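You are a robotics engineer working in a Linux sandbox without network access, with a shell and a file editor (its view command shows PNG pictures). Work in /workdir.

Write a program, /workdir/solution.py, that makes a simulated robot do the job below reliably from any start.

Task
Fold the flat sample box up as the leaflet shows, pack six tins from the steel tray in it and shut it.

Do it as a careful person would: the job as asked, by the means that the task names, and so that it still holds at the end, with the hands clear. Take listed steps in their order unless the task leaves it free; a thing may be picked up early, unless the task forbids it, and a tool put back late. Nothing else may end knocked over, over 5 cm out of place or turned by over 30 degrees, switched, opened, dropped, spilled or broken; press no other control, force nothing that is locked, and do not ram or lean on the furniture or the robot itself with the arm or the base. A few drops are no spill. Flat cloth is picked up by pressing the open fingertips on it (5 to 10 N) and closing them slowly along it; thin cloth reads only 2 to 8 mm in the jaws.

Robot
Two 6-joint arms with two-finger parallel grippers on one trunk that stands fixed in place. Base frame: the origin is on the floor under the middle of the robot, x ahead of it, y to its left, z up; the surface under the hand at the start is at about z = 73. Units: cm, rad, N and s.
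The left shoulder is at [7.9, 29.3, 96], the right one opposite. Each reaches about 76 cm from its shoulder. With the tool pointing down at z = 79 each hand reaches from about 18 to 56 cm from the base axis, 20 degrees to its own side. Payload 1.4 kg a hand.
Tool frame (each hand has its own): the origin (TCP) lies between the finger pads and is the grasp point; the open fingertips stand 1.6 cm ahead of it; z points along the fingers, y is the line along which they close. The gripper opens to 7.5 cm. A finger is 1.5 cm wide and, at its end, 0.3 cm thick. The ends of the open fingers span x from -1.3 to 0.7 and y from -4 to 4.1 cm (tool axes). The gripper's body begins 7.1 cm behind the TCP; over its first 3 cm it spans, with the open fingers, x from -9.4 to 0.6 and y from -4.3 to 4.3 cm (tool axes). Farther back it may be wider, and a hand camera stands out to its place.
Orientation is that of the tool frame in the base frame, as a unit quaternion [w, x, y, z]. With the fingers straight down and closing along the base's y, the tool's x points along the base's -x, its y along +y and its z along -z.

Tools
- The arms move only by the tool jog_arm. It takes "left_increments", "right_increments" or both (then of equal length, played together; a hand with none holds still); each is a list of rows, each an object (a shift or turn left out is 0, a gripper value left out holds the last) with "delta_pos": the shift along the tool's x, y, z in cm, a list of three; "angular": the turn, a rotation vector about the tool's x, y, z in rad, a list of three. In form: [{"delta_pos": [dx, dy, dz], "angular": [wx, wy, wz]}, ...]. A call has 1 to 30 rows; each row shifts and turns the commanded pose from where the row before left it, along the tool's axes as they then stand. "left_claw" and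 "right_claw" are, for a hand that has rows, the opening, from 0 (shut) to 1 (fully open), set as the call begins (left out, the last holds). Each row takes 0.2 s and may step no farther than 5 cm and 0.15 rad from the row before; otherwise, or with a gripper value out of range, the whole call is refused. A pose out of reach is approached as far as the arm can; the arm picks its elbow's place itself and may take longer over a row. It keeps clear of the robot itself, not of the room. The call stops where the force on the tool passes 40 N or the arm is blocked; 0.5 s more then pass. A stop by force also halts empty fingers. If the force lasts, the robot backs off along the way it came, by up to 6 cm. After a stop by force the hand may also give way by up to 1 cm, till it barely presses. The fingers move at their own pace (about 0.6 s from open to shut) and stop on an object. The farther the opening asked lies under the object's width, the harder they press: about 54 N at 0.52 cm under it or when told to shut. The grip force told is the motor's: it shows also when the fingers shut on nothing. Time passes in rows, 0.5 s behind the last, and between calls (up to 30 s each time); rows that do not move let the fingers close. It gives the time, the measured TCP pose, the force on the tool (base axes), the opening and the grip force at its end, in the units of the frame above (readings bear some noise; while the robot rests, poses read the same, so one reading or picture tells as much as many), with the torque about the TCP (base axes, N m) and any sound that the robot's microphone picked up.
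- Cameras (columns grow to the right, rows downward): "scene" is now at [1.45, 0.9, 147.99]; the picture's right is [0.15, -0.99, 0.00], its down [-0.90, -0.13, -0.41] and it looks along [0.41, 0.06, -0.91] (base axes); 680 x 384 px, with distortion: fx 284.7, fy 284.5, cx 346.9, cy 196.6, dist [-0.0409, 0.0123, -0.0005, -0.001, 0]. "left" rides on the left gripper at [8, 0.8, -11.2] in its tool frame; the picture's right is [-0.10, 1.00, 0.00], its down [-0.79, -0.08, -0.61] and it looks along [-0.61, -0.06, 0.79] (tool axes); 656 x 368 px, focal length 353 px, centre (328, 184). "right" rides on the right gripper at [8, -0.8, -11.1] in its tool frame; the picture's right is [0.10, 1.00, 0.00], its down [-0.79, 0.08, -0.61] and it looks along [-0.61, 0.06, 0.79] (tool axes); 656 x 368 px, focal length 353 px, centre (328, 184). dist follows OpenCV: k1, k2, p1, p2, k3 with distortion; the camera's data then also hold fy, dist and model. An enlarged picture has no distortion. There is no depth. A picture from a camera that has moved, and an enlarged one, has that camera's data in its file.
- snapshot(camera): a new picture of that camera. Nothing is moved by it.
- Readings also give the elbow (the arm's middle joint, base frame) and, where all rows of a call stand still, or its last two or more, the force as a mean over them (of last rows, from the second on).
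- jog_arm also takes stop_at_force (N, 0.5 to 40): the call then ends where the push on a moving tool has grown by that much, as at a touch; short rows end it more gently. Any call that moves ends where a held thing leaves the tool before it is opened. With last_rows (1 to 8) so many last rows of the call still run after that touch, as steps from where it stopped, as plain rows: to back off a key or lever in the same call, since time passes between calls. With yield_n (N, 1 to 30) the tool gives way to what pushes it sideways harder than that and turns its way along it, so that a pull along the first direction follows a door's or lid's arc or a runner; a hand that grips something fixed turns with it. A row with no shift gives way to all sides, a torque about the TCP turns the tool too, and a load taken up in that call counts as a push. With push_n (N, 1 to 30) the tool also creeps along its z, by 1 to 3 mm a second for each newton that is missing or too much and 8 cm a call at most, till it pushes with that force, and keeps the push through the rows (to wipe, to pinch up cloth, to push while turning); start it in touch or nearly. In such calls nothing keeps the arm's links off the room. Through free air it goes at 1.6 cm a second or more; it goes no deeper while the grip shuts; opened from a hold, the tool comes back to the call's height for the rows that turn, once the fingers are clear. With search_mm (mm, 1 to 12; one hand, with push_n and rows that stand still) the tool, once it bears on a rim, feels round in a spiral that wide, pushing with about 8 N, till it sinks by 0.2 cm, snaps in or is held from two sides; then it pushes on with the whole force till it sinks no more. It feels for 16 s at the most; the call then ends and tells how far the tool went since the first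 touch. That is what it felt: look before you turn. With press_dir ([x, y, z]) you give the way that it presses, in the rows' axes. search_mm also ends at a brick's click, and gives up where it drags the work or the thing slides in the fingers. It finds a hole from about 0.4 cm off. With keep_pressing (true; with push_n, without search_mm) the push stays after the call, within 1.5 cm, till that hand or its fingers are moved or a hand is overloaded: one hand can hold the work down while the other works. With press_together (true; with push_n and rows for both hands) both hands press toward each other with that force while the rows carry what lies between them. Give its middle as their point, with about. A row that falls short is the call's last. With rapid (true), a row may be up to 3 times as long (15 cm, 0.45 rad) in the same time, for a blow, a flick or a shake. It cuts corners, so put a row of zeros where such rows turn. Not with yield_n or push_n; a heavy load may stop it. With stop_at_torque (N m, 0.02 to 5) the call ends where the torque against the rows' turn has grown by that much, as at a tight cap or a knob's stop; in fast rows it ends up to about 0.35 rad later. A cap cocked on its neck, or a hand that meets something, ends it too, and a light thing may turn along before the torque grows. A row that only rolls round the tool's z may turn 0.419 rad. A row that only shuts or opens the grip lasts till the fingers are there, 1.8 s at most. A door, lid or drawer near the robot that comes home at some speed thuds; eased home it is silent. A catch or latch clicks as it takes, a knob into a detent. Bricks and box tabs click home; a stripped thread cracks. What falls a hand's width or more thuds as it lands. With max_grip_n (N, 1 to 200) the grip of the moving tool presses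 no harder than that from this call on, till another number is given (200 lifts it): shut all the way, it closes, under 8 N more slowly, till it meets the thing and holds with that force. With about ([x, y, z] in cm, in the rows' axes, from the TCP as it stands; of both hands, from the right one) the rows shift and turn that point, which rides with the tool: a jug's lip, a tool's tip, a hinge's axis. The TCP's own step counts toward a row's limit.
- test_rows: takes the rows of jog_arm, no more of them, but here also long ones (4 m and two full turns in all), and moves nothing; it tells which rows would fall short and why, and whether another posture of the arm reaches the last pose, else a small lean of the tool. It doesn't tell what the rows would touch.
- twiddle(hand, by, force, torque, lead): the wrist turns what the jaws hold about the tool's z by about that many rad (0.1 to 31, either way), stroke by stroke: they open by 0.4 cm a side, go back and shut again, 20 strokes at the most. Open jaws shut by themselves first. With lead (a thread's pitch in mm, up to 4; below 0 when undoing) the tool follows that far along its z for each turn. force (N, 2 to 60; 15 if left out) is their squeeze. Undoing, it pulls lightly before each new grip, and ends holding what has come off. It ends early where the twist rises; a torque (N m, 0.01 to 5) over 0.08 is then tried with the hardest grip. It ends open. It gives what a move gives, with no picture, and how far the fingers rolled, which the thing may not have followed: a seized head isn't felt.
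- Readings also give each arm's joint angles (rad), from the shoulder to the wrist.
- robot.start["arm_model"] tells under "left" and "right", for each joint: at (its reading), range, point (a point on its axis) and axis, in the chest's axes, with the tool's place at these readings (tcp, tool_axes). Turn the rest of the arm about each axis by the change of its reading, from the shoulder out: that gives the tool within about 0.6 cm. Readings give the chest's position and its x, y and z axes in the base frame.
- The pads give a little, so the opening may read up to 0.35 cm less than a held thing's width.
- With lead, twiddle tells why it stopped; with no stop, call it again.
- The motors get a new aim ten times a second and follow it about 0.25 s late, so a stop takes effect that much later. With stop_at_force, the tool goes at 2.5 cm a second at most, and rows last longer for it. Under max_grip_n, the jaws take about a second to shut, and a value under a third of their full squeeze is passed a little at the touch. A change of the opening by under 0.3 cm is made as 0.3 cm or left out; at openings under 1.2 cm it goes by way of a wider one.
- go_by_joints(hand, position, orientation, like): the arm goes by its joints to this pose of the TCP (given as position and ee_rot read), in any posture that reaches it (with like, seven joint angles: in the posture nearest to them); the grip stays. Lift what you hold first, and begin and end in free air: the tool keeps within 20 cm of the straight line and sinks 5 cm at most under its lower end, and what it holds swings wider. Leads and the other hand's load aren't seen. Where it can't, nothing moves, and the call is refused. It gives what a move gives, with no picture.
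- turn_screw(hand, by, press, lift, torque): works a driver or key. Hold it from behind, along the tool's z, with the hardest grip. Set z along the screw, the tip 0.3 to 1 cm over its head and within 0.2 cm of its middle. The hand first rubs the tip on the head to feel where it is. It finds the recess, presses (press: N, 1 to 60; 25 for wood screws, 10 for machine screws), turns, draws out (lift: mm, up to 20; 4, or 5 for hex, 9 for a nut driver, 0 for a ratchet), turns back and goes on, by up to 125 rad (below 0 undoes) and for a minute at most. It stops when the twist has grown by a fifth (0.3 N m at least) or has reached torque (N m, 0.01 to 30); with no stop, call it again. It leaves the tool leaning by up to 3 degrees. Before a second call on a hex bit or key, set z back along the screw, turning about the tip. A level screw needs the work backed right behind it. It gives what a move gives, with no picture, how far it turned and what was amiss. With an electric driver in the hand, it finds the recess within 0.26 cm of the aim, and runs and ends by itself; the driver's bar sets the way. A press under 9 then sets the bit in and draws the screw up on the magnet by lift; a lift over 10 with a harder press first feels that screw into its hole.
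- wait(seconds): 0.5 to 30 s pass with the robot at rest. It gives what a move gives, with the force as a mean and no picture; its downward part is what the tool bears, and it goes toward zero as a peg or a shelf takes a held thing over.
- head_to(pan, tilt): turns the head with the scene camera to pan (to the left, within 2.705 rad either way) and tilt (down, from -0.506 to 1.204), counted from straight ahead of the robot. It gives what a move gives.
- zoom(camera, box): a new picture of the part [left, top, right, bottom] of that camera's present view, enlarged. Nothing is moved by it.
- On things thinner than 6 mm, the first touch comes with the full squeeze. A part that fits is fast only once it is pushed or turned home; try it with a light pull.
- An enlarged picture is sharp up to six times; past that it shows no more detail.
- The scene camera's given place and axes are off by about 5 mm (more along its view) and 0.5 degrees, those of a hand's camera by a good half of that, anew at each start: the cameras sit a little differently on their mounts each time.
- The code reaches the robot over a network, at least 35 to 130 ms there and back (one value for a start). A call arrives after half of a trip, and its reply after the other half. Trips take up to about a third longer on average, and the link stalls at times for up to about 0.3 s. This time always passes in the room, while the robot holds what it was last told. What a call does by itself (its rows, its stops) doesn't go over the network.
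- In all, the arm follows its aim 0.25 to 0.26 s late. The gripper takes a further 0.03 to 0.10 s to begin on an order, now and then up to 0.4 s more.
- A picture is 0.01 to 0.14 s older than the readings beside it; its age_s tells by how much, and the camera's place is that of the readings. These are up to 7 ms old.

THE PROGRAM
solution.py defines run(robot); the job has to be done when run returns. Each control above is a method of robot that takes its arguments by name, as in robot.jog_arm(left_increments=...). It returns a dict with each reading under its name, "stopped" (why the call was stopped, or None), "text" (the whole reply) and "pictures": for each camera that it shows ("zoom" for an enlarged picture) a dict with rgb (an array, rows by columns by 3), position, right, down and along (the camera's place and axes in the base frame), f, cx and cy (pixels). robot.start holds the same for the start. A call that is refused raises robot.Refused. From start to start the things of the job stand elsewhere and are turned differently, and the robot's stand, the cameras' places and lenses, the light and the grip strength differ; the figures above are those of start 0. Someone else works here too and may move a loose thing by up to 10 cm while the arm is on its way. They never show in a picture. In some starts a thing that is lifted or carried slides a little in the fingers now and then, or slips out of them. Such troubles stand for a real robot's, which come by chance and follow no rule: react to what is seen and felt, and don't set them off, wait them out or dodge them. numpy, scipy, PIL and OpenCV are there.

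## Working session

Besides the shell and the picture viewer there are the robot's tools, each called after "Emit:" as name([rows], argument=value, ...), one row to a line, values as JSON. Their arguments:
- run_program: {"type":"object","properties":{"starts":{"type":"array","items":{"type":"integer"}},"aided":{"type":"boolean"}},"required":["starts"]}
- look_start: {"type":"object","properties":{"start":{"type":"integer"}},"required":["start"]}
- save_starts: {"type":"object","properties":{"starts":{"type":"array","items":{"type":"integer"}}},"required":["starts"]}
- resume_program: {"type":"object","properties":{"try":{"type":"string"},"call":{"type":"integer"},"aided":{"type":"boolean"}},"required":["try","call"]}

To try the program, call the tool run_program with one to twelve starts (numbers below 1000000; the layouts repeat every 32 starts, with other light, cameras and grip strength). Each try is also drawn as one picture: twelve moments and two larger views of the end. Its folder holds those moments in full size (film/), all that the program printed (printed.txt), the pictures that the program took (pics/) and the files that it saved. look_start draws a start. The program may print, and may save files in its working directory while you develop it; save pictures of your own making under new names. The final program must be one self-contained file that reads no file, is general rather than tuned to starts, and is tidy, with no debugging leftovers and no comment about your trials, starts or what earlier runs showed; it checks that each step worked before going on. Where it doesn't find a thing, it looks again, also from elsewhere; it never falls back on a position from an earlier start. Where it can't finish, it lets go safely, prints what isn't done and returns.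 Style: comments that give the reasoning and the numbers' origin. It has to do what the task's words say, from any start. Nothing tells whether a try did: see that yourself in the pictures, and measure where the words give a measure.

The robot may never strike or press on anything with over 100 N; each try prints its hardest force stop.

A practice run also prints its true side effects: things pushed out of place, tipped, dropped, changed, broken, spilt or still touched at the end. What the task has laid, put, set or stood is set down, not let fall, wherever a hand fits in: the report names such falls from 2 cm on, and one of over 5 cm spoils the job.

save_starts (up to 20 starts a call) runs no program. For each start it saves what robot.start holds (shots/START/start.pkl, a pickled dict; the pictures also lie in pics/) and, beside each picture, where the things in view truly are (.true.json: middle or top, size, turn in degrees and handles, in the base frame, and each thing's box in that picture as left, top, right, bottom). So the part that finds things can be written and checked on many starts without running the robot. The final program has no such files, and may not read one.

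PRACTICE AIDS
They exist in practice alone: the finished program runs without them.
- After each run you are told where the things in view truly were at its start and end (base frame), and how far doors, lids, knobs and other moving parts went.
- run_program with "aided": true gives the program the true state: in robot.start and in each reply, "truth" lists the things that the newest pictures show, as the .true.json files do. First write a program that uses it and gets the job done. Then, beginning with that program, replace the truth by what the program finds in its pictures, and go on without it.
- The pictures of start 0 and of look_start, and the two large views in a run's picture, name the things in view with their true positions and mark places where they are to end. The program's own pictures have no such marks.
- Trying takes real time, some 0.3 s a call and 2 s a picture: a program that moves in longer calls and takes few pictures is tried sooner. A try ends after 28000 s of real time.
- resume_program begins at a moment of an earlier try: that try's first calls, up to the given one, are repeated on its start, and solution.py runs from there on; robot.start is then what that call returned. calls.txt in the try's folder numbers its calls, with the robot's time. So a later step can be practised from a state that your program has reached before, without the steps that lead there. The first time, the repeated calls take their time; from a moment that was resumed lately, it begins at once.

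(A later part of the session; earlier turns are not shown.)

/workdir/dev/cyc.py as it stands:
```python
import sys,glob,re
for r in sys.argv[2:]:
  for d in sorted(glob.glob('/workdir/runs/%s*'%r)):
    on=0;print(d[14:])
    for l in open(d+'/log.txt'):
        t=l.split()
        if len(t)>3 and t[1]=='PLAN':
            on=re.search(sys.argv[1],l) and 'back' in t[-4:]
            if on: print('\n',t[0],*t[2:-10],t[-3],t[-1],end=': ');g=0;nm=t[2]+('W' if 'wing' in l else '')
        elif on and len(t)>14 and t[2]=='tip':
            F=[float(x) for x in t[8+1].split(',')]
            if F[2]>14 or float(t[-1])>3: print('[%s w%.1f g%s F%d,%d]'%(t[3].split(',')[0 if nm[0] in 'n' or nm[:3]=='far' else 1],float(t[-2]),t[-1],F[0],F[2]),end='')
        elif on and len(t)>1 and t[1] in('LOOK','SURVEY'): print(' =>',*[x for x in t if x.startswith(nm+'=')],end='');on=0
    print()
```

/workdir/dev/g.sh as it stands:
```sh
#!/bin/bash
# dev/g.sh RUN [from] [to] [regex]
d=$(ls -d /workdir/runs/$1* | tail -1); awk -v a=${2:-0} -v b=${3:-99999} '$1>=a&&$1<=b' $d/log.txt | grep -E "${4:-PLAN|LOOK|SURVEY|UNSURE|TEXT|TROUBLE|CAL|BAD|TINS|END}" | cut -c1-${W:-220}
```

```bash
cd /workdir; cat dev/src/e_world.py; python3 dev/cyc.py . 058 | cut -c1-260 | head -70
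```

```text
# ---------------------------------------------------------------- what is where
TABLE_Z = 73.0
HANDS = ("left", "right")


def blocks(**sizes):
    ends = np.cumsum(list(sizes.values()))
    return {name: np.arange(end - size, end) for (name, size), end in zip(sizes.items(), ends)}


# The state, in cm and degrees. A joint truly stands at its reading plus a fixed
# offset plus a small play that changes as it moves; a mount is a camera's error.
SLOT = blocks(box=6, creases=len(CREASES), scene_mount=6, left_offset=6, left_play=6, left_mount=6,
              right_offset=6, right_play=6, right_mount=6)
SLOT.update({name: SLOT["creases"][[k]] for k, name in enumerate(CREASES)})
PLAY = np.array([0.12, 0.12, 0.15, 0.3, 0.3, 0.2])
# The hand cameras' places in their tool frames; the pictures' own are noisy.
LENS = {hand: frame(Rotation.from_matrix(np.array([[0.098 * s, -0.787, -0.609], [0.995, 0.078 * s, 0.059 * s],
                                                   [0, -0.612, 0.791]])).as_matrix(), [8.0, -0.79 * s, -11.2])
        for hand, s in SIGN.items()}


def carried_by(crease):
    """For each panel: does it turn with this crease?"""
    def hangs(name):
        return name is not None and (name == crease or hangs(NET[name].parent))
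    return np.array([hangs(name) for name in NET])


CARRIED = {name: carried_by(name) for name in CREASES}


def twists(pose_of, x, slots):
    """How a pose moves (shift at the origin, turn) per unit of each of these state values."""
    back, result = inverse(pose_of(x)), []
    for k in slots:
        nudged = x.copy()
        nudged[k] += 1e-4
        d = (pose_of(nudged) @ back) / 1e-4
        result.append([*d[:3, 3], d[2, 1], d[0, 2], d[1, 0]])
    return np.array(result).T


class World:
    """A Kalman filter over the box, its creases, and the errors of arms and cameras."""

    def __init__(self):
        spread = np.zeros(SLOT["right_mount"][-1] + 1)
        spread[SLOT["box"]] = 1
        spread[SLOT["creases"]] = 0.3
        spread[SLOT["scene_mount"]] = [0.5, 0.5, 0.8, 0.5, 0.5, 0.5]
        for hand in HANDS:
            spread[SLOT[hand + "_offset"]] = [1.0, 1.3, 1.5, 3.0, 2.0, 2.0]
            spread[SLOT[hand + "_play"]] = PLAY
            spread[SLOT[hand + "_mount"]] = [0.2, 0.2, 0.25, 0.3, 0.3, 0.3]
        self.x, self.cov = np.zeros(len(spread)), np.diag(spread ** 2)
        self.joints, self.opening = {}, {}

    def assume(self, name, value, spread):
        """Forget what was known of a part of the state, and take this instead."""
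        slots = SLOT[name]
        self.cov[slots, :] = self.cov[:, slots] = 0
        self.cov[slots, slots] = np.square(spread)
        self.x[slots] = value

    def doubt(self, name, spread):
        self.cov[SLOT[name], SLOT[name]] += np.square(spread)

    def put_box(self, pose, shift):
        """The box lies on the table within about shift cm of this pose."""
        self.assume("box", [*pose[:2, 3], 0, 0, 0, deg(yaw_of(pose))], [shift, shift, 0.03, 0.1, 0.1, 1 + 2.5 * shift])

    def supposing(self, shape, pose=None, shift=0.6, wander=3.0):
        """A copy in which some creases are about at the angles of shape, and the box about at pose.

        The other folded creases may have wandered by so many degrees, as they do whenever the card is handled.
        """
        world = copy(self)
        world.x, world.cov = self.x.copy(), self.cov.copy()
        for name, angle in self.angles().items():
            if name in shape:
                world.assume(name, shape[name], 2.5 if name in ("rim", "inner") else 5)
            else:
                k = SLOT[name][0]
                world.cov[k, k] = max(world.cov[k, k], (wander if abs(angle) > 3 else 0.3) ** 2)
        if pose is not None:
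            world.put_box(pose, shift)
        return world

    def note_readings(self, reply):
        for hand in HANDS:
            q = np.delete(reply[hand + "_joint angles"], 2)
            # The play is new after about half a radian of travel.
            keep = np.exp(-np.abs(q - self.joints.get(hand, q)) / 0.5)
            slots = SLOT[hand + "_play"]
            self.x[slots] *= keep
            self.cov[slots, :] *= keep[:, None]
            self.cov[:, slots] *= keep
            self.cov[slots, slots] += PLAY ** 2 * (1 - keep ** 2)
            self.joints[hand], self.opening[hand] = q, reply[hand + "_grip_width"]

    def box(self, x=None):
        b = (self.x if x is None else x)[SLOT["box"]]
        return frame(rot(Z * rad(b[5])) @ rot(rad([b[3], b[4], 0])), b[:3] + TABLE_Z * Z)

    def angles(self, x=None):
        return dict(zip(CREASES, (self.x if x is None else x)[SLOT["creases"]]))

    def frames(self, x=None):
        return panel_frames(self.angles(x), self.box(x))

    def joint_error(self, hand, q, x):
        return rad(x[SLOT[hand + "_offset"]] + x[SLOT[hand + "_play"]] + sag(hand, q))

    def true_joints(self, hand, x=None):
        return self.joints[hand] + self.joint_error(hand, self.joints[hand], self.x if x is None else x)

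    def tool(self, hand, x=None):
        """Where the tool truly is."""
        return arm_chain(hand, self.true_joints(hand, x))[0]

    def reading_for(self, hand, pose):
        """The pose to command for the tool to be truly at this one."""
        q = arm_angles(hand, pose)[0]
        return arm_chain(hand, q - self.joint_error(hand, q, self.x))[0] @ inverse(arm_chain(hand, q)[0]) @ pose

    def pose_for(self, hand, reading):
        q = arm_angles(hand, reading)[0]
        return arm_chain(hand, q + self.joint_error(hand, q, self.x))[0] @ inverse(arm_chain(hand, q)[0]) @ reading

    def camera(self, view, x=None):
        x = self.x if x is None else x
        mount = x[SLOT[view.camera + "_mount"]]
        if view.camera == "scene":
            return frame(rot(rad(mount[3:])) @ view.pose[:3, :3], view.pose[:3, 3] + mount[:3])
        return self.tool(view.camera, x) @ LENS[view.camera] @ frame(rot(rad(mount[3:])), mount[:3])

    def view(self, camera, picture):
        """A picture taken at the last readings, with the arms masked out."""
        view = View(camera, picture)
        pose = self.camera(view)
        for hand in HANDS:
            pieces = arm_pieces(hand, self.true_joints(hand), self.opening[hand])
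            for piece in pieces[:5] if hand == camera else pieces:
                view.hide(piece, pose, grow=12 if hand == camera else 3)
        return view

    def edge_slopes(self, view, x, index, normal):
        """Pixels of these edge points, and how they move along their normals with the state."""
        frames, pose = self.frames(x), self.camera(view, x)
        points = place_cuts(frames, index)[0]
        pixels = view.project(points, pose)
        pull = np.column_stack([np.sum((view.project(points + 0.01 * e, pose) - pixels) * normal, 1) / 0.01 for e in (X, Y, Z)])
        wrench = np.hstack([pull, np.cross(points, pull)])
        slope = np.zeros((len(index), len(x)))
        slope[:, SLOT["box"]] = wrench @ twists(self.box, x, SLOT["box"])
        for name in CREASES:
            axis = rad(frames[name][:3, :3] @ NET[name].axis)
            twist = np.r_[np.cross(apply(frames[name], NET[name].pivot), axis), axis]
            slope[:, SLOT[name][0]] = (wrench @ twist) * CARRIED[name][CUT_PANEL[index]]
        slots = np.concatenate([SLOT[key] for key in SLOT if key.startswith(view.camera + "_")])
        slope[:, slots] = -wrench @ twists(lambda at: self.camera(view, at), x, slots)
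        return pixels, slope

    def silhouette(self, view):
        """The area (square cm) of card that this view should show, and that over which its green says otherwise."""
        pose, frames = self.camera(view), self.frames()
        pixels = np.mgrid[4:view.size[0]:8, 4:view.size[1]:8].reshape(2, -1).T
        pixels = pixels[view.shows(pixels)]
        if not len(pixels):
            return 0.0, 0.0
        table = view.onto_plane(pixels, pose, TABLE_Z)
        share = first_panel_hit(frames, pose[:3, 3], table)
        card = np.isfinite(share)
        beside = np.all(np.abs(apply(inverse(frames["floor"]), table)[:, :2] - [0, -6.5]) < [19, 30], 1)
        area = (8 * np.minimum(share, 1) * ((table - pose[:3, 3]) @ pose[:3, 2]) / view.focal[0]) ** 2
        return area[card].sum(), area[(card | beside) & (card != view.green(pixels[None])[0])].sum()

    def fit(self, view, start=None, rounds=9):
        """Move the state till the model's cut edges lie on those seen (iterated Kalman update).

        Each edge is looked for only as far off as the state's doubt allows, and
        counts the less the farther it lies from what the others say.
        """
        x = (self.x if start is None else start).copy()
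        prior = np.linalg.inv(self.cov)
        cov = self.cov
        for turn in range(rounds):
            expected, _, normal = visible_cuts(view, self.camera(view, x), self.frames(x))
            pixels, slope = self.edge_slopes(view, x, expected, normal)
            reach = np.clip(2.5 * np.sqrt(np.sum(slope @ cov * slope, 1)) + 2.5, 3, 45)
            offset = find_edges(view, pixels, normal, reach)
            index, offset, slope, reach = (a[~np.isnan(offset)] for a in (expected, offset, slope, reach))
            step = np.zeros(len(x))
            for scale in (1.0, 0.6, 0.4, 0.3, 0.25):
                # Neighbouring points share their errors, hence a noise of as much as 1.8 pixels.
                trust = (1 + ((slope @ step - offset) / (scale * reach)) ** 2) ** (-1 if turn < 4 else -2) / 1.8 ** 2
                weight = prior + slope.T @ (slope * trust[:, None])
                step = np.linalg.solve(weight, prior @ (self.x - x) + slope.T @ (trust * offset))
            x += step
            cov = np.linalg.inv(weight) + self.cov * 0.25 ** (turn + 1) * (turn < rounds - 3)
        world = copy(self)
        world.x, world.cov = x, (cov + cov.T) / 2
        return Fit(world, view, expected, index[np.abs(slope @ step - offset) < 1.5], (x - self.x) @ prior @ (x - self.x))


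class Fit:
    """A world fitted to a view, and how well it explains that view."""

    def __init__(self, world, view, expected, found, strain):
        self.world, self.expected, self.found = world, expected, found
        self.card, self.wrong = world.silhouette(view)
        self.agrees = self.wrong < 0.15 * self.card + 5
        self.good = self.agrees and len(found) >= max(12, 0.6 * len(expected))
        self.score = len(found) - 0.7 * (len(expected) - len(found)) - 0.5 * self.wrong - 0.3 * strain

    def doubts(self, name):
        """Are most of the edges missing that this crease should bring into view?"""
        expected, found = (CARRIED[name][CUT_PANEL[index]].sum() for index in (self.expected, self.found))
        return found < 0.5 * expected - 2

    def differs(self, other):
        return np.abs(self.world.x - other.world.x)[SLOT["creases"]].max() > 12
058_start11

 38 near right 2.1 44: [-11.1 w7.5 g0 F0,16][-11.8 w7.5 g0 F7,15][-11.8 w7.5 g0 F-2,25][-11.8 w7.5 g0 F0,25][-11.8 w7.5 g0 F-1,25][-11.8 w7.5 g0 F7,22][-11.8 w7.5 g0 F7,21][-12.0 w6.8 g15 F0,26][-10.6 w5.6 g0 F-4,17] => near=19/17
 54 near right 2.2 82: [-11.7 w7.5 g0 F-1,25][-11.6 w6.9 g4 F0,25][-9.7 w5.2 g6 F-8,20] => near=36/34
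 65 near right 2.9 120: [-11.2 w7.5 g0 F-1,26][-10.9 w6.9 g3 F-1,26][-8.7 w4.2 g0 F-4,19][-8.1 w2.7 g0 F-5,22] => near=57/56
 77 near right 4.2 120: [-9.6 w7.5 g0 F-1,23][-8.4 w5.5 g0 F-1,26][-7.3 w4.6 g0 F-4,23][-6.8 w3.5 g0 F-1,25] => near=63/63
 89 near right 4.7 138: [-9.2 w7.5 g0 F-1,23][-8.0 w5.3 g0 F-1,24][-6.8 w5.2 g0 F-5,21][-6.2 w3.6 g0 F-4,24][-6.0 w2.9 g1 F5,28][-6.1 w2.9 g5 F0,16][-6.0 w2.9 g5 F-1,28][-6.2 w2.9 g3 F-2,34] => near=83/83
 105 far right 2.1 44: [11.3 w7.5 g0 F-3,22][11.3 w7.4 g0 F-9,25][11.3 w7.5 g0 F-1,22][11.3 w7.5 g0 F4,23][11.3 w7.5 g0 F3,24][11.3 w7.5 g0 F-7,22][11.4 w6.9 g10 F3,22] => far=19/18
 121 far right 2.2 81: [11.2 w7.5 g0 F-1,27][10.9 w6.7 g8 F-3,27][9.2 w5.2 g7 F4,19] => far=34/33
 132 far right 2.8 120: [10.5 w7.5 g0 F2,26][10.3 w6.9 g3 F-1,28][7.9 w3.4 g0 F1,23][7.6 w2.6 g0 F4,23] => far=58/58
 144 far right 4.3 120: [9.2 w7.5 g0 F2,23][8.1 w5.9 g0 F2,25][6.9 w4.9 g0 F0,25][6.3 w3.7 g0 F1,24][7.6 w4.9 g0 F-5,16] => far=59/58
 156 far right 4.3 138: [9.0 w7.5 g0 F3,21][8.2 w5.8 g0 F-2,21][6.6 w4.8 g0 F1,23][6.0 w3.2 g0 F2,21][5.8 w2.7 g4 F7,18][5.6 w2.9 g5 F3,16][5.4 w2.8 g4 F3,22][5.1 w2.8 g3 F4,25][6.0 w4.0 g2 F-4,21] => far=82/83
 260 rim right 1.8 41: [14.9 w7.5 g0 F-3,25][14.8 w6.9 g14 F0,24][13.7 w6.3 g8 F0,24] => rim=6/6
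 271 rim right 1.8 51: [14.8 w7.5 g0 F-3,21][14.7 w6.8 g13 F1,23][13.5 w6.1 g9 F-2,26] => rim=10/9
 282 rim right 1.7 70: [14.6 w7.3 g0 F2,27][14.5 w6.8 g5 F-2,27][12.9 w5.6 g8 F1,26] => rim=17/12
058_start12

 34 near right 2.1 44: [-12.0 w7.5 g0 F-1,25][-12.1 w7.5 g0 F1,22][-12.1 w7.5 g1 F1,25][-12.0 w7.5 g0 F2,22][-11.7 w6.6 g12 F0,22] => near=4/0
 47 near right 2.1 48: [-11.9 w7.5 g1 F1,22][-12.0 w7.5 g0 F1,26][-12.0 w7.5 g1 F2,23][-11.9 w7.5 g1 F2,25][-11.6 w6.7 g15 F3,23] => near=18/13
 60 near right 2.2 81: [-11.9 w7.5 g0 F0,26][-11.6 w6.6 g1 F2,22][-9.7 w5.0 g4 F-9,19] => near=30/28
 70 near right 2.6 120: [-11.5 w7.5 g0 F-1,27][-11.1 w6.5 g11 F-1,25][-9.7 w4.8 g5 F1,19][-9.6 w4.2 g17 F0,21] => near=31/30
 81 near right 2.7 120: [-11.5 w7.5 g0 F-1,27][-11.1 w6.4 g7 F0,23][-9.7 w4.8 g6 F2,20][-9.6 w4.1 g16 F2,19] => near=36/34
 92 near right 2.9 120: [-11.2 w7.5 g0 F0,26][-10.9 w6.5 g11 F-1,26][-9.0 w4.1 g0 F-5,21][-8.5 w2.8 g0 F-2,19] => near=55/53
 103 near right 4.0 120: [-9.8 w7.5 g0 F0,22][-8.9 w5.7 g1 F0,22][-7.7 w4.5 g0 F-7,17][-7.3 w3.4 g0 F2,19] => near=60/60
 114 near right 4.4 138: [-9.5 w7.5 g0 F-1,22][-8.5 w5.7 g1 F1,21][-7.3 w4.9 g0 F3,19][-6.8 w3.4 g0 F-7,22][-6.8 w3.0 g0 F3,24][-6.7 w2.8 g5 F0,15][-6.6 w2.8 g4 F-1,26][-6.6 w2.8 g4 F-2,36] => near=82/82
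 147 far right 2.1 44: [11.2 w7.5 g0 F-6,22][11.2 w7.4 g11 F2,23][9.8 w6.3 g5 F-1,27] => far=21/20
 159 far right 2.3 85: [10.9 w7.5 g0 F2,26][10.8 w7.2 g4 F1,27][8.7 w5.3 g7 F4,21] => far=39/38
 170 far right 3.0 120: [10.1 w7.5 g0 F-3,25][10.0 w7.3 g6 F1,25][7.7 w4.6 g0 F1,26][7.1 w2.9 g0 F1,23] => far=59/59
 182 far right 4.3 138: [8.8 w7.4 g0 F4,24][7.9 w5.6 g0 F-1,24][6.3 w4.9 g0 F-1,25][5.7 w3.4 g0 F3,23] => far=72
 200 far right 5.4 138: [8.1 w7.5 g0 F3,24][7.4 w6.2 g0 F-1,24][5.8 w5.8 g0 F-3,28][5.1 w3.9 g0 F-3,30][5.0 w3.6 g0 F-1,29][5.0 w3.4 g5 F2,20][4.6 w3.4 g4 F2,25][4.3 w3.7 g4 F5,31][4.8 w5.0 g4 F-11,32] => far=85/87
 307 rim right 1.8 41: [14.6 w7.5 g0 F1,23][14.7 w7.5 g0 F-1,23][14.7 w7.5 g0 F-1,23][14.6 w7.5 g0 F2,21][14.6 w7.1 g14 F-1,22][13.4 w5.8 g6 F-2,17] => rim=7/9
 320 rim right 1.8 52: [14.7 w7.5 g0 F-1,21][14.7 w7.5 g0 F-1,27][14.7 w7.5 g0 F2,20][14.6 w6.8 g12 F1,22][13.3 w6.0 g5 F-2,18] => rim=10/12
 333 rim right 1.7 70: [14.6 w7.5 g0 F2,26][14.5 w6.5 g14 F-2,24][12.8 w5.3 g7 F4,20] => rim=16/17
058_start3

 37 near right 2.1 44: [-11.8 w7.5 g0 F-1,21][-12.0 w7.5 g0 F2,19][-12.0 w7.5 g0 F0,27][-12.1 w7.5 g0 F0,27][-12.0 w7.5 g0 F0,20][-11.8 w6.9 g12 F2,18] => near=13/10
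 51 near right 2.1 73: [-12.1 w7.5 g0 F1,24][-11.8 w6.7 g9 F2,23][-9.9 w5.3 g7 F-7,23] => near=30/30
 63 near right 2.6 120: [-11.5 w7.5 g0 F0,25][-11.2 w6.8 g8 F0,23][-9.5 w5.1 g6 F2,23][-8.6 w2.8 g0 F-3,22] => near=53/53
 75 near right 3.9 120: [-10.1 w7.5 g0 F0,19][-9.0 w5.6 g0 F-2,21][-7.8 w4.3 g0 F-3,22][-7.4 w3.6 g0 F-5,22] => near=59/59
 87 near right 4.4 138: [-9.7 w7.5 g0 F0,25][-8.4 w5.0 g0 F0,22][-7.3 w4.9 g0 F-5,22][-6.7 w3.4 g0 F-4,24][-6.6 w2.9 g0 F-5,27][-6.5 w2.7 g5 F1,14][-6.4 w2.7 g5 F-2,21][-6.3 w3.1 g3 F-2,34] => near=81/82
 103 far right 2.1 44: [11.1 w7.4 g0 F-10,23][11.2 w7.5 g0 F3,24][11.1 w7.5 g0 F-3,23][11.1 w7.5 g0 F-6,23][11.3 w7.1 g12 F-3,22][9.9 w5.7 g0 F2,18] => far=18/18
 117 far right 2.2 80: [10.9 w7.5 g0 F-2,27][10.9 w6.5 g13 F-1,25][8.8 w5.0 g4 F8,19] => far=33/33
 128 far right 2.7 120: [10.3 w7.5 g0 F0,26] => far=31
 141 far right 2.6 120: [10.4 w7.5 g0 F0,25][10.4 w6.8 g7 F-3,25][8.4 w4.7 g0 F1,26][7.5 w2.5 g0 F2,24] => far=57/56
 152 far right 4.2 120: [8.9 w7.5 g0 F4,20][8.0 w5.7 g0 F3,21][6.7 w4.7 g0 F3,20][6.2 w3.6 g0 F-2,24] => far=53/52
 163 far right 3.9 120: [9.2 w7.5 g0 F-4,20][8.5 w5.9 g0 F-1,18][7.0 w4.5 g0 F3,21][6.5 w3.4 g0 F-1,24] => far=65/65
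 174 far right 4.8 138: [8.3 w7.5 g0 F0,22][7.4 w5.6 g0 F-1,21][6.0 w5.2 g0 F-1,24][5.4 w3.7 g0 F3,22][5.3 w3.1 g0 F3,20][5.1 w3.2 g5 F3,17][4.9 w3.2 g4 F6,22][4.8 w3.1 g3 F1,30][5.6 w4.4 g4 F-7,25] => far=84/85
 270 rim right 1.8 41: [14.9 w7.5 g0 F-3,24][15.1 w7.5 g0 F-4,24][15.1 w6.8 g10 F3,23][13.9 w6.1 g6 F3,18] => rim=6/5
 282 rim right 1.8 50: [14.8 w7.3 g0 F-3,21][14.8 w7.3 g0 F-2,26][14.8 w7.3 g0 F3,22][14.8 w6.7 g10 F-2,22][13.8 w5.8 g7 F-2,22] => rim=10/8
 296 rim right 1.7 70: [14.3 w7.5 g0 F2,26][14.1 w7.3 g8 F2,27][12.4 w5.8 g8 F1,28] => rim=20/10
058_start7

 24 near right 2.1 44: [-11.6 w7.5 g0 F0,24][-11.8 w7.5 g0 F1,23][-11.7 w7.5 g0 F1,25][-11.8 w7.5 g0 F1,22][-11.6 w7.1 g14 F2,20][-9.7 w5.0 g0 F1,21] => near=8/6
 38 near right 2.2 52: [-11.8 w7.5 g0 F0,23][-11.8 w7.5 g0 F0,26][-11.9 w7.5 g0 F0,26][-11.8 w7.5 g0 F1,20][-11.6 w6.8 g14 F2,17][-10.4 w5.7 g7 F0,20] => near=22/22
 52 near right 2.3 86: [-11.7 w7.5 g0 F0,24][-11.4 w7.0 g5 F0,24][-9.1 w5.1 g7 F0,28] => near=39/40
 63 near right 3.0 120: [-10.4 w7.5 g0 F-6,15][-11.0 w7.5 g0 F-1,23][-11.1 w7.5 g0 F-2,24][-10.6 w6.7 g7 F1,23][-8.1 w3.5 g0 F2,28][-7.5 w2.6 g0 F-1,29] => near=61/60
 76 near right 4.5 138: [-9.4 w7.4 g0 F0,24][-8.3 w5.2 g0 F-3,26][-6.7 w4.8 g0 F0,27][-6.2 w3.3 g0 F-1,28][-6.1 w2.9 g0 F2,32][-6.1 w3.0 g5 F0,18][-6.1 w3.0 g5 F-1,25][-6.2 w3.0 g4 F-3,33][-5.9 w4.2 g2 F0,15] => near=81/82
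 102 far right 2.1 44: [11.4 w7.5 g0 F-3,23][11.4 w7.4 g0 F-2,24][11.5 w7.4 g0 F-1,24][11.5 w7.5 g0 F4,21][11.4 w7.5 g0 F-2,23][11.5 w7.5 g0 F-4,23][11.5 w6.7 g13 F-4,25][10.3 w6.0 g7 F1,20] => far=19/17
 117 far right 2.2 81: [11.2 w7.5 g0 F1,27][11.0 w6.7 g5 F-2,28][8.9 w5.3 g8 F4,22] => far=36/34
 128 far right 2.9 120: [10.6 w7.5 g0 F0,27] => far=33
 142 far right 2.7 120: [10.8 w7.5 g0 F-2,25][10.4 w6.5 g13 F-5,23][8.0 w3.3 g0 F-1,25][7.5 w2.4 g0 F2,24] => far=59/58
 154 far right 4.3 138: [9.3 w7.5 g0 F-3,21][8.6 w6.3 g0 F-2,23][6.6 w4.7 g0 F-3,25][6.1 w3.3 g0 F2,23][5.8 w2.7 g0 F2,21][5.9 w2.8 g5 F3,14][5.6 w2.8 g4 F2,22][5.4 w2.8 g3 F1,27][6.2 w4.0 g2 F-6,23] => far=82/82
 351 rim right 1.8 41: [14.8 w7.5 g0 F0,21][14.9 w7.5 g0 F-3,26][15.0 w7.0 g12 F-1,24][13.8 w6.4 g7 F-2,17] => rim=6/5
 363 rim right 1.8 50: [14.6 w7.5 g1 F3,23][14.7 w7.4 g0 F-2,22][14.7 w7.4 g0 F2,24][14.8 w6.9 g13 F3,24][13.7 w5.7 g8 F2,20] => rim=10/8
```

```bash
cd /workdir; W=260 dev/g.sh 058_start3 128 141 .; echo; W=260 dev/g.sh 058_start7 128 141 .; echo; W=260 dev/g.sh 058_start12 114 135 .;  W=260 dev/g.sh 058_start12 182 200 .
```

```text
128 LOOK r 47/51 w0/256 s46 box 40.7,-20.1,2.5 42.0,-20.1,3.0 far=33/33 near=81 nearF=-4 nearB=-5
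128 STEP raising the far side t=177 real=344
128 PLAN far right along 0 flip 1 skew 0 back 2.7 top 120
129 r tip 10.4,-0.1,4.6 z 0.02,-0.00,-1.00 e -0.2,-0.0,-0.1 F 5,-0,-0 M 0.01,0.03,0.05 w 7.46 0
130 check r 49/54 w0/260 s44 box 40.8,-20.3,2.4 42.0,-20.1,3.0 far=33/33 near=81/82 nearF=-4 nearB=-7
131 r tip 10.5,-0.1,1.2 z 0.03,-0.00,-1.00 e -0.1,-0.1,0.1 F 1,-0,3 M -0.03,0.06,0.03 w 7.46 0
132 r tip 10.5,0.0,0.5 z 0.03,-0.00,-1.00 e -0.1,0.0,0.2 F -0,0,1 M -0.03,0.03,-0.04 w 7.46 0
133 r tip 10.4,-0.1,0.3 z 0.03,-0.00,-1.00 e -0.2,0.0,0.5 F -4,-0,7 M -0.08,0.23,0.00 w 7.46 0
134 r tip 10.3,-0.3,-0.2 z 0.02,-0.01,-1.00 e -0.3,1.5,1.7 F 0,0,26 M -0.05,1.21,0.00 w 7.46 0
135 TEXT ['stopped in row 1 (right hand): the force on the tool passed its limit at 40 N (the readings are from after the stop); the commanded pose is now the measured one']
135 r tip 10.3,0.0,0.3 z 0.02,0.00,-1.00 e 0.0,0.0,0.0 F 4,-1,6 M -0.04,0.35,0.09 w 6.73 2
135 TROUBLE stopped in row 1 (right hand): the force on the tool passed its limit at 40 N (the readings are from after the stop); the commanded pose is now the measured one ['raise_side', 'fold_in_jaws', 'pinch', 'set_jaws', 'play']
136 r tip 10.5,0.0,0.3 z 0.03,0.00,-1.00 e 0.2,0.0,0.0 F 2,-1,6 M -0.05,0.31,0.03 w 7.49 0
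137 r tip 10.1,0.0,4.7 z 0.01,-0.01,-1.00 e -0.1,0.0,-0.6 F -1,-1,-3 M 0.09,-0.04,0.02 w 7.49 0
138 r tip -10.0,-25.2,24.5 z -0.00,-0.02,-1.00 e -0.1,0.1,0.1 F 4,-1,-1 M 0.00,0.01,-0.05 w 7.49 0
140 SURVEY  303/306 w28/996 s286 r261 box 40.6,-19.9,2.3 41.8,-20.1,3.0 far=31 near=81/82 nearF=-6 nearB=-6/-6
141 TINS 6 edge 33.5 tray 59,24,136 stand ['71,-45,94,5'] loose 6 packed []
141 STEP raising the far side t=190 real=368
141 PLAN far right along 0 flip -1 skew 0 back 2.6 top 120

128 LOOK r 84/85 w3/321 s83 box 42.8,-21.0,6.7 42.3,-21.3,6.0 far=36/34 near=82 nearF=-7 nearB=-6
128 STEP raising the far side t=183 real=355
128 PLAN far right along 0 flip -1 skew 0 back 2.9 top 120
129 r tip 10.7,0.2,5.2 z 0.04,-0.00,-1.00 e 0.1,0.1,0.3 F 1,-0,1 M 0.00,0.03,-0.01 w 7.5 0
130 check r 75/75 w1/300 s74 box 42.6,-21.1,6.7 42.3,-21.3,6.0 far=35/34 near=82/81 nearF=-6 nearB=-6
131 r tip 10.7,0.2,1.4 z 0.04,-0.00,-1.00 e 0.2,0.2,0.3 F -4,-0,2 M 0.03,0.06,-0.04 w 7.5 0
132 r tip 10.7,0.1,0.6 z 0.04,-0.00,-1.00 e 0.2,0.1,0.4 F -0,0,4 M 0.03,0.13,-0.03 w 7.5 0
133 r tip 10.7,0.2,0.4 z 0.04,-0.00,-1.00 e 0.1,0.1,0.7 F -4,-0,10 M 0.08,0.30,-0.06 w 7.5 0
134 r tip 10.6,0.3,0.1 z 0.03,0.00,-1.00 e -0.2,-1.4,2.0 F -0,1,27 M -0.06,0.89,0.00 w 7.48 0
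135 TEXT ['stopped in row 2 (right hand): the force on the tool passed its limit at 40 N (the readings are from after the stop); the commanded pose is now the measured one']
135 r tip 10.3,-0.0,0.5 z 0.02,-0.01,-1.00 e 0.0,0.0,0.0 F -4,-2,3 M -0.08,0.05,0.01 w 6.46 0
135 TROUBLE stopped in row 2 (right hand): the force on the tool passed its limit at 40 N (the readings are from after the stop); the commanded pose is now the measured one ['raise_side', 'fold_in_jaws', 'pinch', 'set_jaws', 'play']
136 r tip 10.4,0.1,0.5 z 0.03,-0.01,-1.00 e 0.1,0.1,0.0 F 4,1,5 M 0.08,0.21,-0.00 w 7.46 0
137 r tip 10.3,-0.0,4.9 z 0.02,-0.00,-1.00 e 0.0,-0.0,-0.6 F -4,-1,-1 M -0.06,-0.04,-0.01 w 7.46 0
138 r tip -13.4,-23.7,23.6 z -0.00,0.01,-1.00 e 0.1,-0.3,-0.8 F 5,-4,2 M -0.04,-0.03,0.05 w 7.46 0
139 r tip -13.5,-23.5,24.4 z 0.00,0.00,-1.00 e 0.0,0.0,0.0 F 0,0,-1 M 0.02,-0.02,0.02 w 7.46 0
141 SURVEY  302/306 w23/987 s287 r244 box 42.1,-21.1,6.8 41.8,-21.5,7.0 far=33 near=80/81 nearF=-6 nearB=-6/-6

114 LOOK r 74/79 w3/276 s71 box 45.4,-20.4,-1.1 47.1,-20.4,-1.0 near=60/60
114 STEP raising the near side t=166 real=327
114 PLAN near right along -2.5 flip -1 skew 25 back 4.4 top 138
116 r tip -9.0,-2.0,6.5 z -0.03,0.42,-0.91 e -0.0,-0.0,-0.0 F 2,-1,2 M -0.04,0.04,0.02 w 7.5 0
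117 check r 42/43 w3/322 s38 box 46.0,-20.9,-0.9 47.1,-20.4,-1.0 near=62/60
118 r tip -9.0,-1.8,1.3 z -0.03,0.42,-0.91 e -0.0,0.1,0.0 F -0,-0,3 M -0.03,0.04,-0.01 w 7.5 0
119 r tip -9.1,-1.8,0.6 z -0.03,0.43,-0.90 e -0.1,0.1,0.1 F -2,-0,6 M -0.08,-0.01,-0.07 w 7.49 0
120 r tip -9.0,-1.7,0.5 z -0.03,0.44,-0.90 e -0.1,0.3,0.3 F -2,-1,9 M -0.07,-0.08,-0.10 w 7.49 0
121 r tip -9.5,-2.0,0.1 z -0.05,0.41,-0.91 e 1.6,2.9,2.3 F -1,1,22 M 0.27,-0.68,0.07 w 7.49 0
122 r tip -8.5,-2.0,0.1 z -0.06,0.41,-0.91 e 0.8,2.9,2.3 F 1,0,21 M 0.13,-0.40,0.00 w 5.71 1
123 r tip -7.3,-2.2,1.4 z -0.58,0.41,-0.70 e -3.1,2.3,4.1 F 3,1,19 M 0.11,0.00,0.12 w 4.9 0
124 r tip -6.8,-2.2,0.9 z -0.59,0.40,-0.70 e -3.8,2.5,4.5 F -7,2,22 M 0.11,-0.02,-0.11 w 3.37 0
125 r tip -6.8,-2.2,0.6 z -0.56,0.39,-0.72 e -4.5,3.0,5.0 F 3,1,24 M -0.02,0.29,0.02 w 2.96 0
126 r tip -6.7,-2.4,0.9 z -0.34,0.41,-0.85 e -4.2,2.8,2.8 F -0,4,15 M 0.00,0.64,-0.07 w 2.79 5
127 r tip -6.6,-2.4,0.9 z -0.23,0.41,-0.88 e -4.2,3.7,3.1 F -1,3,26 M -0.07,0.88,-0.01 w 2.79 4
128 r tip -6.6,-2.4,0.8 z -0.11,0.42,-0.90 e -3.6,4.2,3.2 F -2,0,36 M -0.05,1.06,-0.00 w 2.77 4
129 TEXT ['stopped in row 2 (right hand): the force on the tool passed its limit at 40 N (the readings are from after the stop); the commanded pose is now the measured one']
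129 r tip -7.3,-2.3,0.8 z -0.14,0.43,-0.89 e 0.0,0.0,0.0 F 1,-1,2 M 0.03,0.01,-0.02 w 3.96 0
129 TROUBLE stopped in row 2 (right hand): the force on the tool passed its limit at 40 N (the readings are from after the stop); the commanded pose is now the measured one ['raise_side', 'fold_in_jaws', 'pinch', 'play']
130 r tip -7.5,-2.4,0.8 z -0.14,0.42,-0.90 e -0.1,-0.1,-0.0 F 1,-1,3 M -0.02,-0.02,0.01 w 5.55 0
131 r tip -6.6,-4.1,4.9 z -0.11,0.40,-0.91 e 0.3,-0.3,-0.6 F 1,1,-3 M 0.05,-0.03,-0.01 w 5.56 0
132 r tip -13.9,-24.8,24.3 z 0.02,-0.04,-1.00 e -0.2,0.7,-0.1 F 2,0,-2 M 0.01,-0.05,-0.05 w 5.56 0
133 r tip -13.7,-25.5,24.6 z 0.00,-0.01,-1.00 e -0.0,-0.2,0.2 F -5,2,-2 M -0.04,0.01,-0.05 w 5.56 0
135 SURVEY  310/322 w41/946 s283 r205 box 47.7,-20.6,-0.1 48.6,-20.5,0.0 near=82/82 nearF=-6 nearB=-4/-4
182 LOOK r 73/73 w5/323 s72 box 41.6,-21.0,5.5 43.3,-20.8,6.0 far=59/59 near=81/78 nearF=-5 nearB=-3
182 STEP raising the far side t=275 real=490
182 PLAN far right along 0 flip -1 skew 0 back 4.3 top 138
183 r tip 8.9,-0.3,6.4 z 0.03,-0.00,-1.00 e -0.1,-0.4,0.2 F 7,1,-2 M -0.05,-0.03,-0.03 w 7.45 0
184 check r 71/73 w5/336 s66 box 41.6,-21.0,5.8 43.3,-20.8,6.0 far=59/59 near=81/78 nearF=-5 nearB=-3
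185 r tip 9.0,-0.3,1.6 z 0.04,-0.00,-1.00 e 0.0,-0.3,0.5 F -2,0,2 M -0.08,0.05,0.01 w 7.45 0
186 r tip 9.0,-0.4,0.6 z 0.04,-0.00,-1.00 e -0.0,-0.4,0.5 F -7,-2,2 M -0.04,0.00,-0.01 w 7.45 0
187 r tip 8.9,-0.3,0.5 z 0.04,-0.01,-1.00 e -0.1,-0.3,0.7 F -5,-1,6 M -0.01,0.21,-0.01 w 7.46 0
188 r tip 9.0,-0.4,0.4 z 0.04,-0.01,-1.00 e -0.1,-0.4,1.0 F -2,0,10 M 0.02,0.44,-0.04 w 7.45 0
189 r tip 8.8,-0.1,0.2 z 0.04,0.00,-1.00 e -0.2,-1.8,1.9 F 4,1,24 M -0.13,1.18,-0.02 w 7.44 0
190 r tip 7.9,-0.1,0.2 z 0.05,0.01,-1.00 e 0.8,-1.7,1.9 F -1,-1,24 M -0.26,0.84,-0.02 w 5.56 0
191 r tip 6.3,0.0,1.0 z 0.62,0.01,-0.79 e 5.0,-0.2,4.6 F -1,-1,25 M 0.01,0.61,0.09 w 4.88 0
192 r tip 5.7,0.0,0.5 z 0.61,0.02,-0.79 e 5.9,-0.1,5.0 F 3,1,23 M -0.08,0.27,-0.15 w 3.35 0
193 TEXT ['stopped in row 3 (right hand): the held thing left the tool; the commanded pose is now the measured one']
193 r tip 7.1,-0.1,1.7 z 0.65,0.01,-0.76 e 0.0,0.0,0.0 F -0,-0,6 M -0.02,-0.11,0.02 w 2.83 2
193 TROUBLE stopped in row 3 (right hand): the held thing left the tool; the commanded pose is now the measured one ['raise_side', 'fold_in_jaws', 'pinch', 'play']
194 r tip 7.3,-0.1,1.9 z 0.66,0.01,-0.75 e 0.3,0.0,0.2 F 0,-0,10 M -0.02,0.18,-0.04 w 4.42 0
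195 r tip 3.5,-0.1,4.7 z 0.59,0.02,-0.81 e -1.0,-0.0,-1.4 F 4,0,-4 M -0.00,-0.04,-0.00 w 4.45 0
196 r tip -11.7,-24.3,23.9 z -0.08,0.01,-1.00 e 0.5,-0.4,-0.6 F -3,1,-2 M -0.02,-0.05,0.04 w 4.45 0
197 r tip -12.2,-23.9,24.5 z -0.01,0.00,-1.00 e -0.0,0.0,0.0 F 6,-3,2 M -0.05,0.04,0.02 w 4.45 0
199 SURVEY  234/260 w35/964 s198 box 37.1,-22.1,9.8 38.0,-22.0,10.0 far=72 farF=-2 near=78/78 nearF=-5 nearB=-4/-4
200 TINS 6 edge 28.8 tray 51,15,13 stand ['69,-50,91,-0'] loose 6 packed []
200 STEP raising the far side t=297 real=521
200 PLAN far right along 0 flip -1 skew 0 back 5.4 top 138
```

```bash
cd /workdir; cat dev/src/i_tins.py; grep -n "Slip" dev/src/*.py
```

```text
# ---------------------------------------------------------------- the tins
TIN_OPEN, TIN_LOOSE = 6.6, 5.1  # the opening to take a tin, and to let it go among others
OVER_TINS, OVER_TRAY, OVER_WALLS = 3.3, 5.0, 6.4  # how high a tin is carried, and from where it is looked at


def common_grip(picks, places):
    """The best hand and tilt that are good both to take a tin and to set it down: (merit, (hand, tilt))."""
    return max(((picks[key][0] + places[key][0], key) for key in picks if key in places), default=(-9, None))


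class Packer(Hands):
    def tin_grips(self, box, middle, opening, rise):
        """For each hand and tilt about the jaws' line, the best way round to hold a tin here: {(hand, tilt): (merit, pose)}."""
        stages, grips = [Stage(opening, self.folded(box), ("table", "floor", "near back ear", "far back ear"))] * 3, {}
        for tilt in (0, 15, -15, 28, -28, 40, -40):
            turns = np.array([jaw_turn(rot(Z * yaw) @ X, 0, 1, tilt) for yaw in rad(np.arange(0, 360, 10))])
            down = frames_of(turns, middle + (0.3 + abs(tilt) / 200) * Z - turns @ TIN_GRIP)
            poses = np.stack([frame(p=height * Z) @ down for height in (rise, rise / 2, 0)], 1)
            for hand in HANDS:
                # A negative tilt also lowers the camera, which then sees the lid at a slant.
                found = self.choose(hand, poses, stages, np.full(len(down), max(tilt / 100, -tilt / 60)))
                if found:
                    grips[hand, tilt] = found[0], down[found[1]]
        return grips

    def in_box(self, tin):
        return NET["floor"].outside(apply(inverse(self.world.box()), tin)) < 0

    def plan_spots(self, box):
        """The free spots, each with the grips that are good there whichever others are filled; None if one is out of reach."""
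        room, places = self.room, []
        packed, loose = room.packed, room.loose
        spots = np.delete(SPOTS, linear_sum_assignment(cdist(np.reshape(packed, (-1, 3)), SPOTS))[1], 0)
        room.loose = [tin for tin in loose if not self.in_box(tin)]
        for k, spot in enumerate(spots):
            room.packed = [*packed, *np.delete(spots, k, 0)]
            places.append(self.tin_grips(box, apply(box, spot), TIN_LOOSE, OVER_WALLS) if all(places) else {})
        room.packed, room.loose = packed, loose
        return all(places) and list(zip(spots, places))

    def tins_near(self, view, middle, reach):
        """The tins that a hand's view shows at about this place and height, nearest first."""
        found = find_tins(view, self.world.camera(view), middle[2] + TIN_HEIGHT / 2, middle[:2] - reach - 3, [2 * reach + 6] * 2, 0.1)
        return sorted((at for at, score in found if score > 0.55), key=lambda at: np.linalg.norm(at - middle))

    def opening_for(self, tin):
        return TIN_LOOSE + 0.4 if self.in_box(tin) else TIN_OPEN

    def take_tin(self, tin, hand, pick):
        """Gives the tin's middle in the tool frame."""
        self.park(OTHER[hand])
        self.travel(hand, shifted(pick, OVER_TRAY * Z), self.opening_for(tin))
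        seen = self.tins_near(self.snap(hand), tin, 3)
        if not seen:
            raise Trouble("a tin is not where it was")
        pick = shifted(pick, seen[0] - tin)
        self.move(hand, shifted(pick, OVER_TINS * Z), speed=8)
        self.steer({hand: pick})
        if self.force(hand)[2] > 12:
            raise Trouble("a finger came down on something")
        self.set_jaws(hand, 0, 45, rows=5)
        inside = apply(inverse(self.world.tool(hand)), seen[0]) * [1, 0, 1]
        self.room.loose = [other for other in self.room.loose if other is not tin]
        self.carrying[hand] = pick
        self.move(hand, shifted(pick, OVER_TINS * Z), speed=8)
        self.feel_tin(hand)
        return inside

    def feel_tin(self, hand):
        if not -0.7 < self.world.opening[hand] - 2 * TIN_RADIUS < 0.4:
            del self.carrying[hand]
            raise Trouble("the tin is not in the jaws")

    def carry(self, hand, goal):
        """Take a tin to a pose above the box, level, and no higher than it must go."""
        frames, start = self.world.frames(), self.here(hand)
        poses = np.array([between(start, goal, share) for share in np.linspace(0, 1, 17)])
        tins = poses[:, :3, 3] + poses[:, :3, :3] @ TIN_GRIP
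        near_box = NET["floor"].outside(apply(inverse(frames["floor"]), tins)) < 6.5
        poses[:, 2, 3] = np.where(np.maximum.accumulate(near_box), goal[2, 3], start[2, 3])
        stages = [Stage(2 * TIN_RADIUS, frames, other=self.balls(OTHER[hand]))] * len(poses)
        if self.room.spare(hand, poses[None], stages)[0] > 0:
            self.move(hand, poses, speed=16)
        else:
            self.move(hand, shifted(start, (OVER_WALLS - OVER_TINS) * Z))
            self.travel(hand, goal)
        self.feel_tin(hand)

    def note_packed(self, view):
        """Correct the places of the packed tins that this view shows."""
        box = self.world.box()
        for at in apply(inverse(box), np.reshape(self.tins_near(view, apply(box, SPOTS.mean(0)), 9), (-1, 3))):
            for k, middle in enumerate(self.room.packed):
                if np.linalg.norm(at - middle) < 1.5:
                    self.room.packed[k] = at

    def set_tin(self, hand, inside, spot, place):
        self.carry(hand, shifted(self.world.box() @ place, OVER_WALLS * Z))
        view = self.check(hand)
        self.note_packed(view)
        # The jaws draw a tin a little as they shut, and it may slide in them on the way.
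        tool = self.world.tool(hand)
        for seen in self.tins_near(view, apply(tool, inside), 1.5)[:1]:
            if np.linalg.norm(seen - apply(tool, inside)) < 2:
                inside = apply(inverse(tool), seen) * [1, 0, 1]
        for other in self.room.packed:  # give way to a neighbour that stands off its spot
            spot = spot + unit(spot - other) * np.clip(2 * TIN_RADIUS + 0.7 - np.linalg.norm(spot - other), 0, 0.4)
        down = self.world.box() @ shifted(place, spot - apply(place, inside))
        self.move(hand, [shifted(down, OVER_WALLS * Z), shifted(down, OVER_TINS * Z)], speed=8)
        self.steer({hand: shifted(down, 0.8 * Z)})
        if self.force(hand)[2] > 12:
            raise Trouble("the tin came down on something")
        self.steer({hand: shifted(down, -0.2 * Z)}, speed=5)
        self.feel_tin(hand)
        self.room.packed.append(apply(inverse(self.world.box()) @ self.world.tool(hand), inside) * [1, 1, 0] + spot * Z)
        self.set_jaws(hand, TIN_LOOSE, rows=2)
        del self.carrying[hand]
        self.move(hand, shifted(down, OVER_WALLS * Z), speed=12)

    def put_down(self, hand):
        """Set a tin down outside the box: where it was taken, unless another place has been chosen."""
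        pose, here = self.carrying[hand], self.here(hand)
        above = shifted(pose, OVER_TRAY * Z)
        high = max(above[2, 3], here[2, 3], TABLE_Z + OVER_WALLS + 2 if self.in_box(here[:3, 3]) else 0)
        self.move(hand, [shifted(here, (high - here[2, 3]) * Z), shifted(above, (high - above[2, 3]) * Z), shifted(pose, 0.8 * Z)])
        self.steer({hand: shifted(pose, -0.2 * Z)}, speed=5)
        self.set_jaws(hand, TIN_LOOSE + 0.5)
        del self.carrying[hand]
        self.move(hand, above)

    def pass_on(self, tin, picks, places):
        """Where no hand reaches both a tin and its spot, one sets it on the table for the other. Gives its middle and the grips there."""
        outline = place_cuts(self.world.frames(), slice(None))[0]
        grid = np.array([[x, y, TABLE_Z + TIN_HEIGHT / 2] for x in self.room.edge + np.arange(6, 27, 3) for y in range(-15, 16, 3)])
        for middle in sorted(grid, key=lambda at: np.hypot(at[0] - 38, at[1])):  # both arms work easily about there
            if min(cdist([middle], outline).min(), *(slab.distance(middle) for slab in self.room.obstacles())) > 7 and not self.in_box(middle):
                grips = self.tin_grips(self.world.box(), middle, TIN_OPEN, OVER_TRAY)
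                key = common_grip(picks, grips)[1]
                if key and common_grip(grips, places)[1]:
                    hand = key[0]
                    self.take_tin(tin, hand, picks[key][1])
                    self.carry(hand, shifted(grips[key][1], OVER_TRAY * Z))
                    self.carrying[hand] = grips[key][1]
                    self.put_down(hand)
                    self.room.loose.append(middle)
                    return middle, grips
        raise Trouble("there is no place to pass a tin on")

    def pack(self):
        """Carry the loose tins to the free spots, first any that stands badly in the box, and count them again."""
        self.survey()
        spots = self.arrange(self.plan_spots)
        box = self.world.box()
        tins = [(tin, self.tin_grips(box, tin, self.opening_for(tin), OVER_TRAY)) for tin in self.room.loose]
        tins = sorted((entry for entry in tins if entry[1]), key=lambda entry: not self.in_box(entry[0]))
        if not tins:
            raise Trouble("no loose tin is within reach")
        for n, k in zip(*linear_sum_assignment([[common_grip(picks, places)[0] for _, places in spots] for _, picks in tins], maximize=True)):
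            (tin, picks), (spot, places) = tins[n], spots[k]
            if not common_grip(picks, places)[1]:
                tin, picks = self.pass_on(tin, picks, places)
            key = common_grip(picks, places)[1]
            self.set_tin(key[0], self.take_tin(tin, key[0], picks[key][1]), spot, inverse(box) @ places[key][1])
        self.survey()
dev/src/f_rig.py:8:class Slip(Trouble):
dev/src/f_rig.py:99:                raise Slip(why) if "left the tool" in why else Trouble(why)
dev/src/h_skills.py:467:                with suppress(Slip):  # a fold that gives way between open jaws counts as one
dev/src/h_skills.py:493:            with suppress(Slip):
dev/src/h_skills.py:498:        with suppress(Slip):
```

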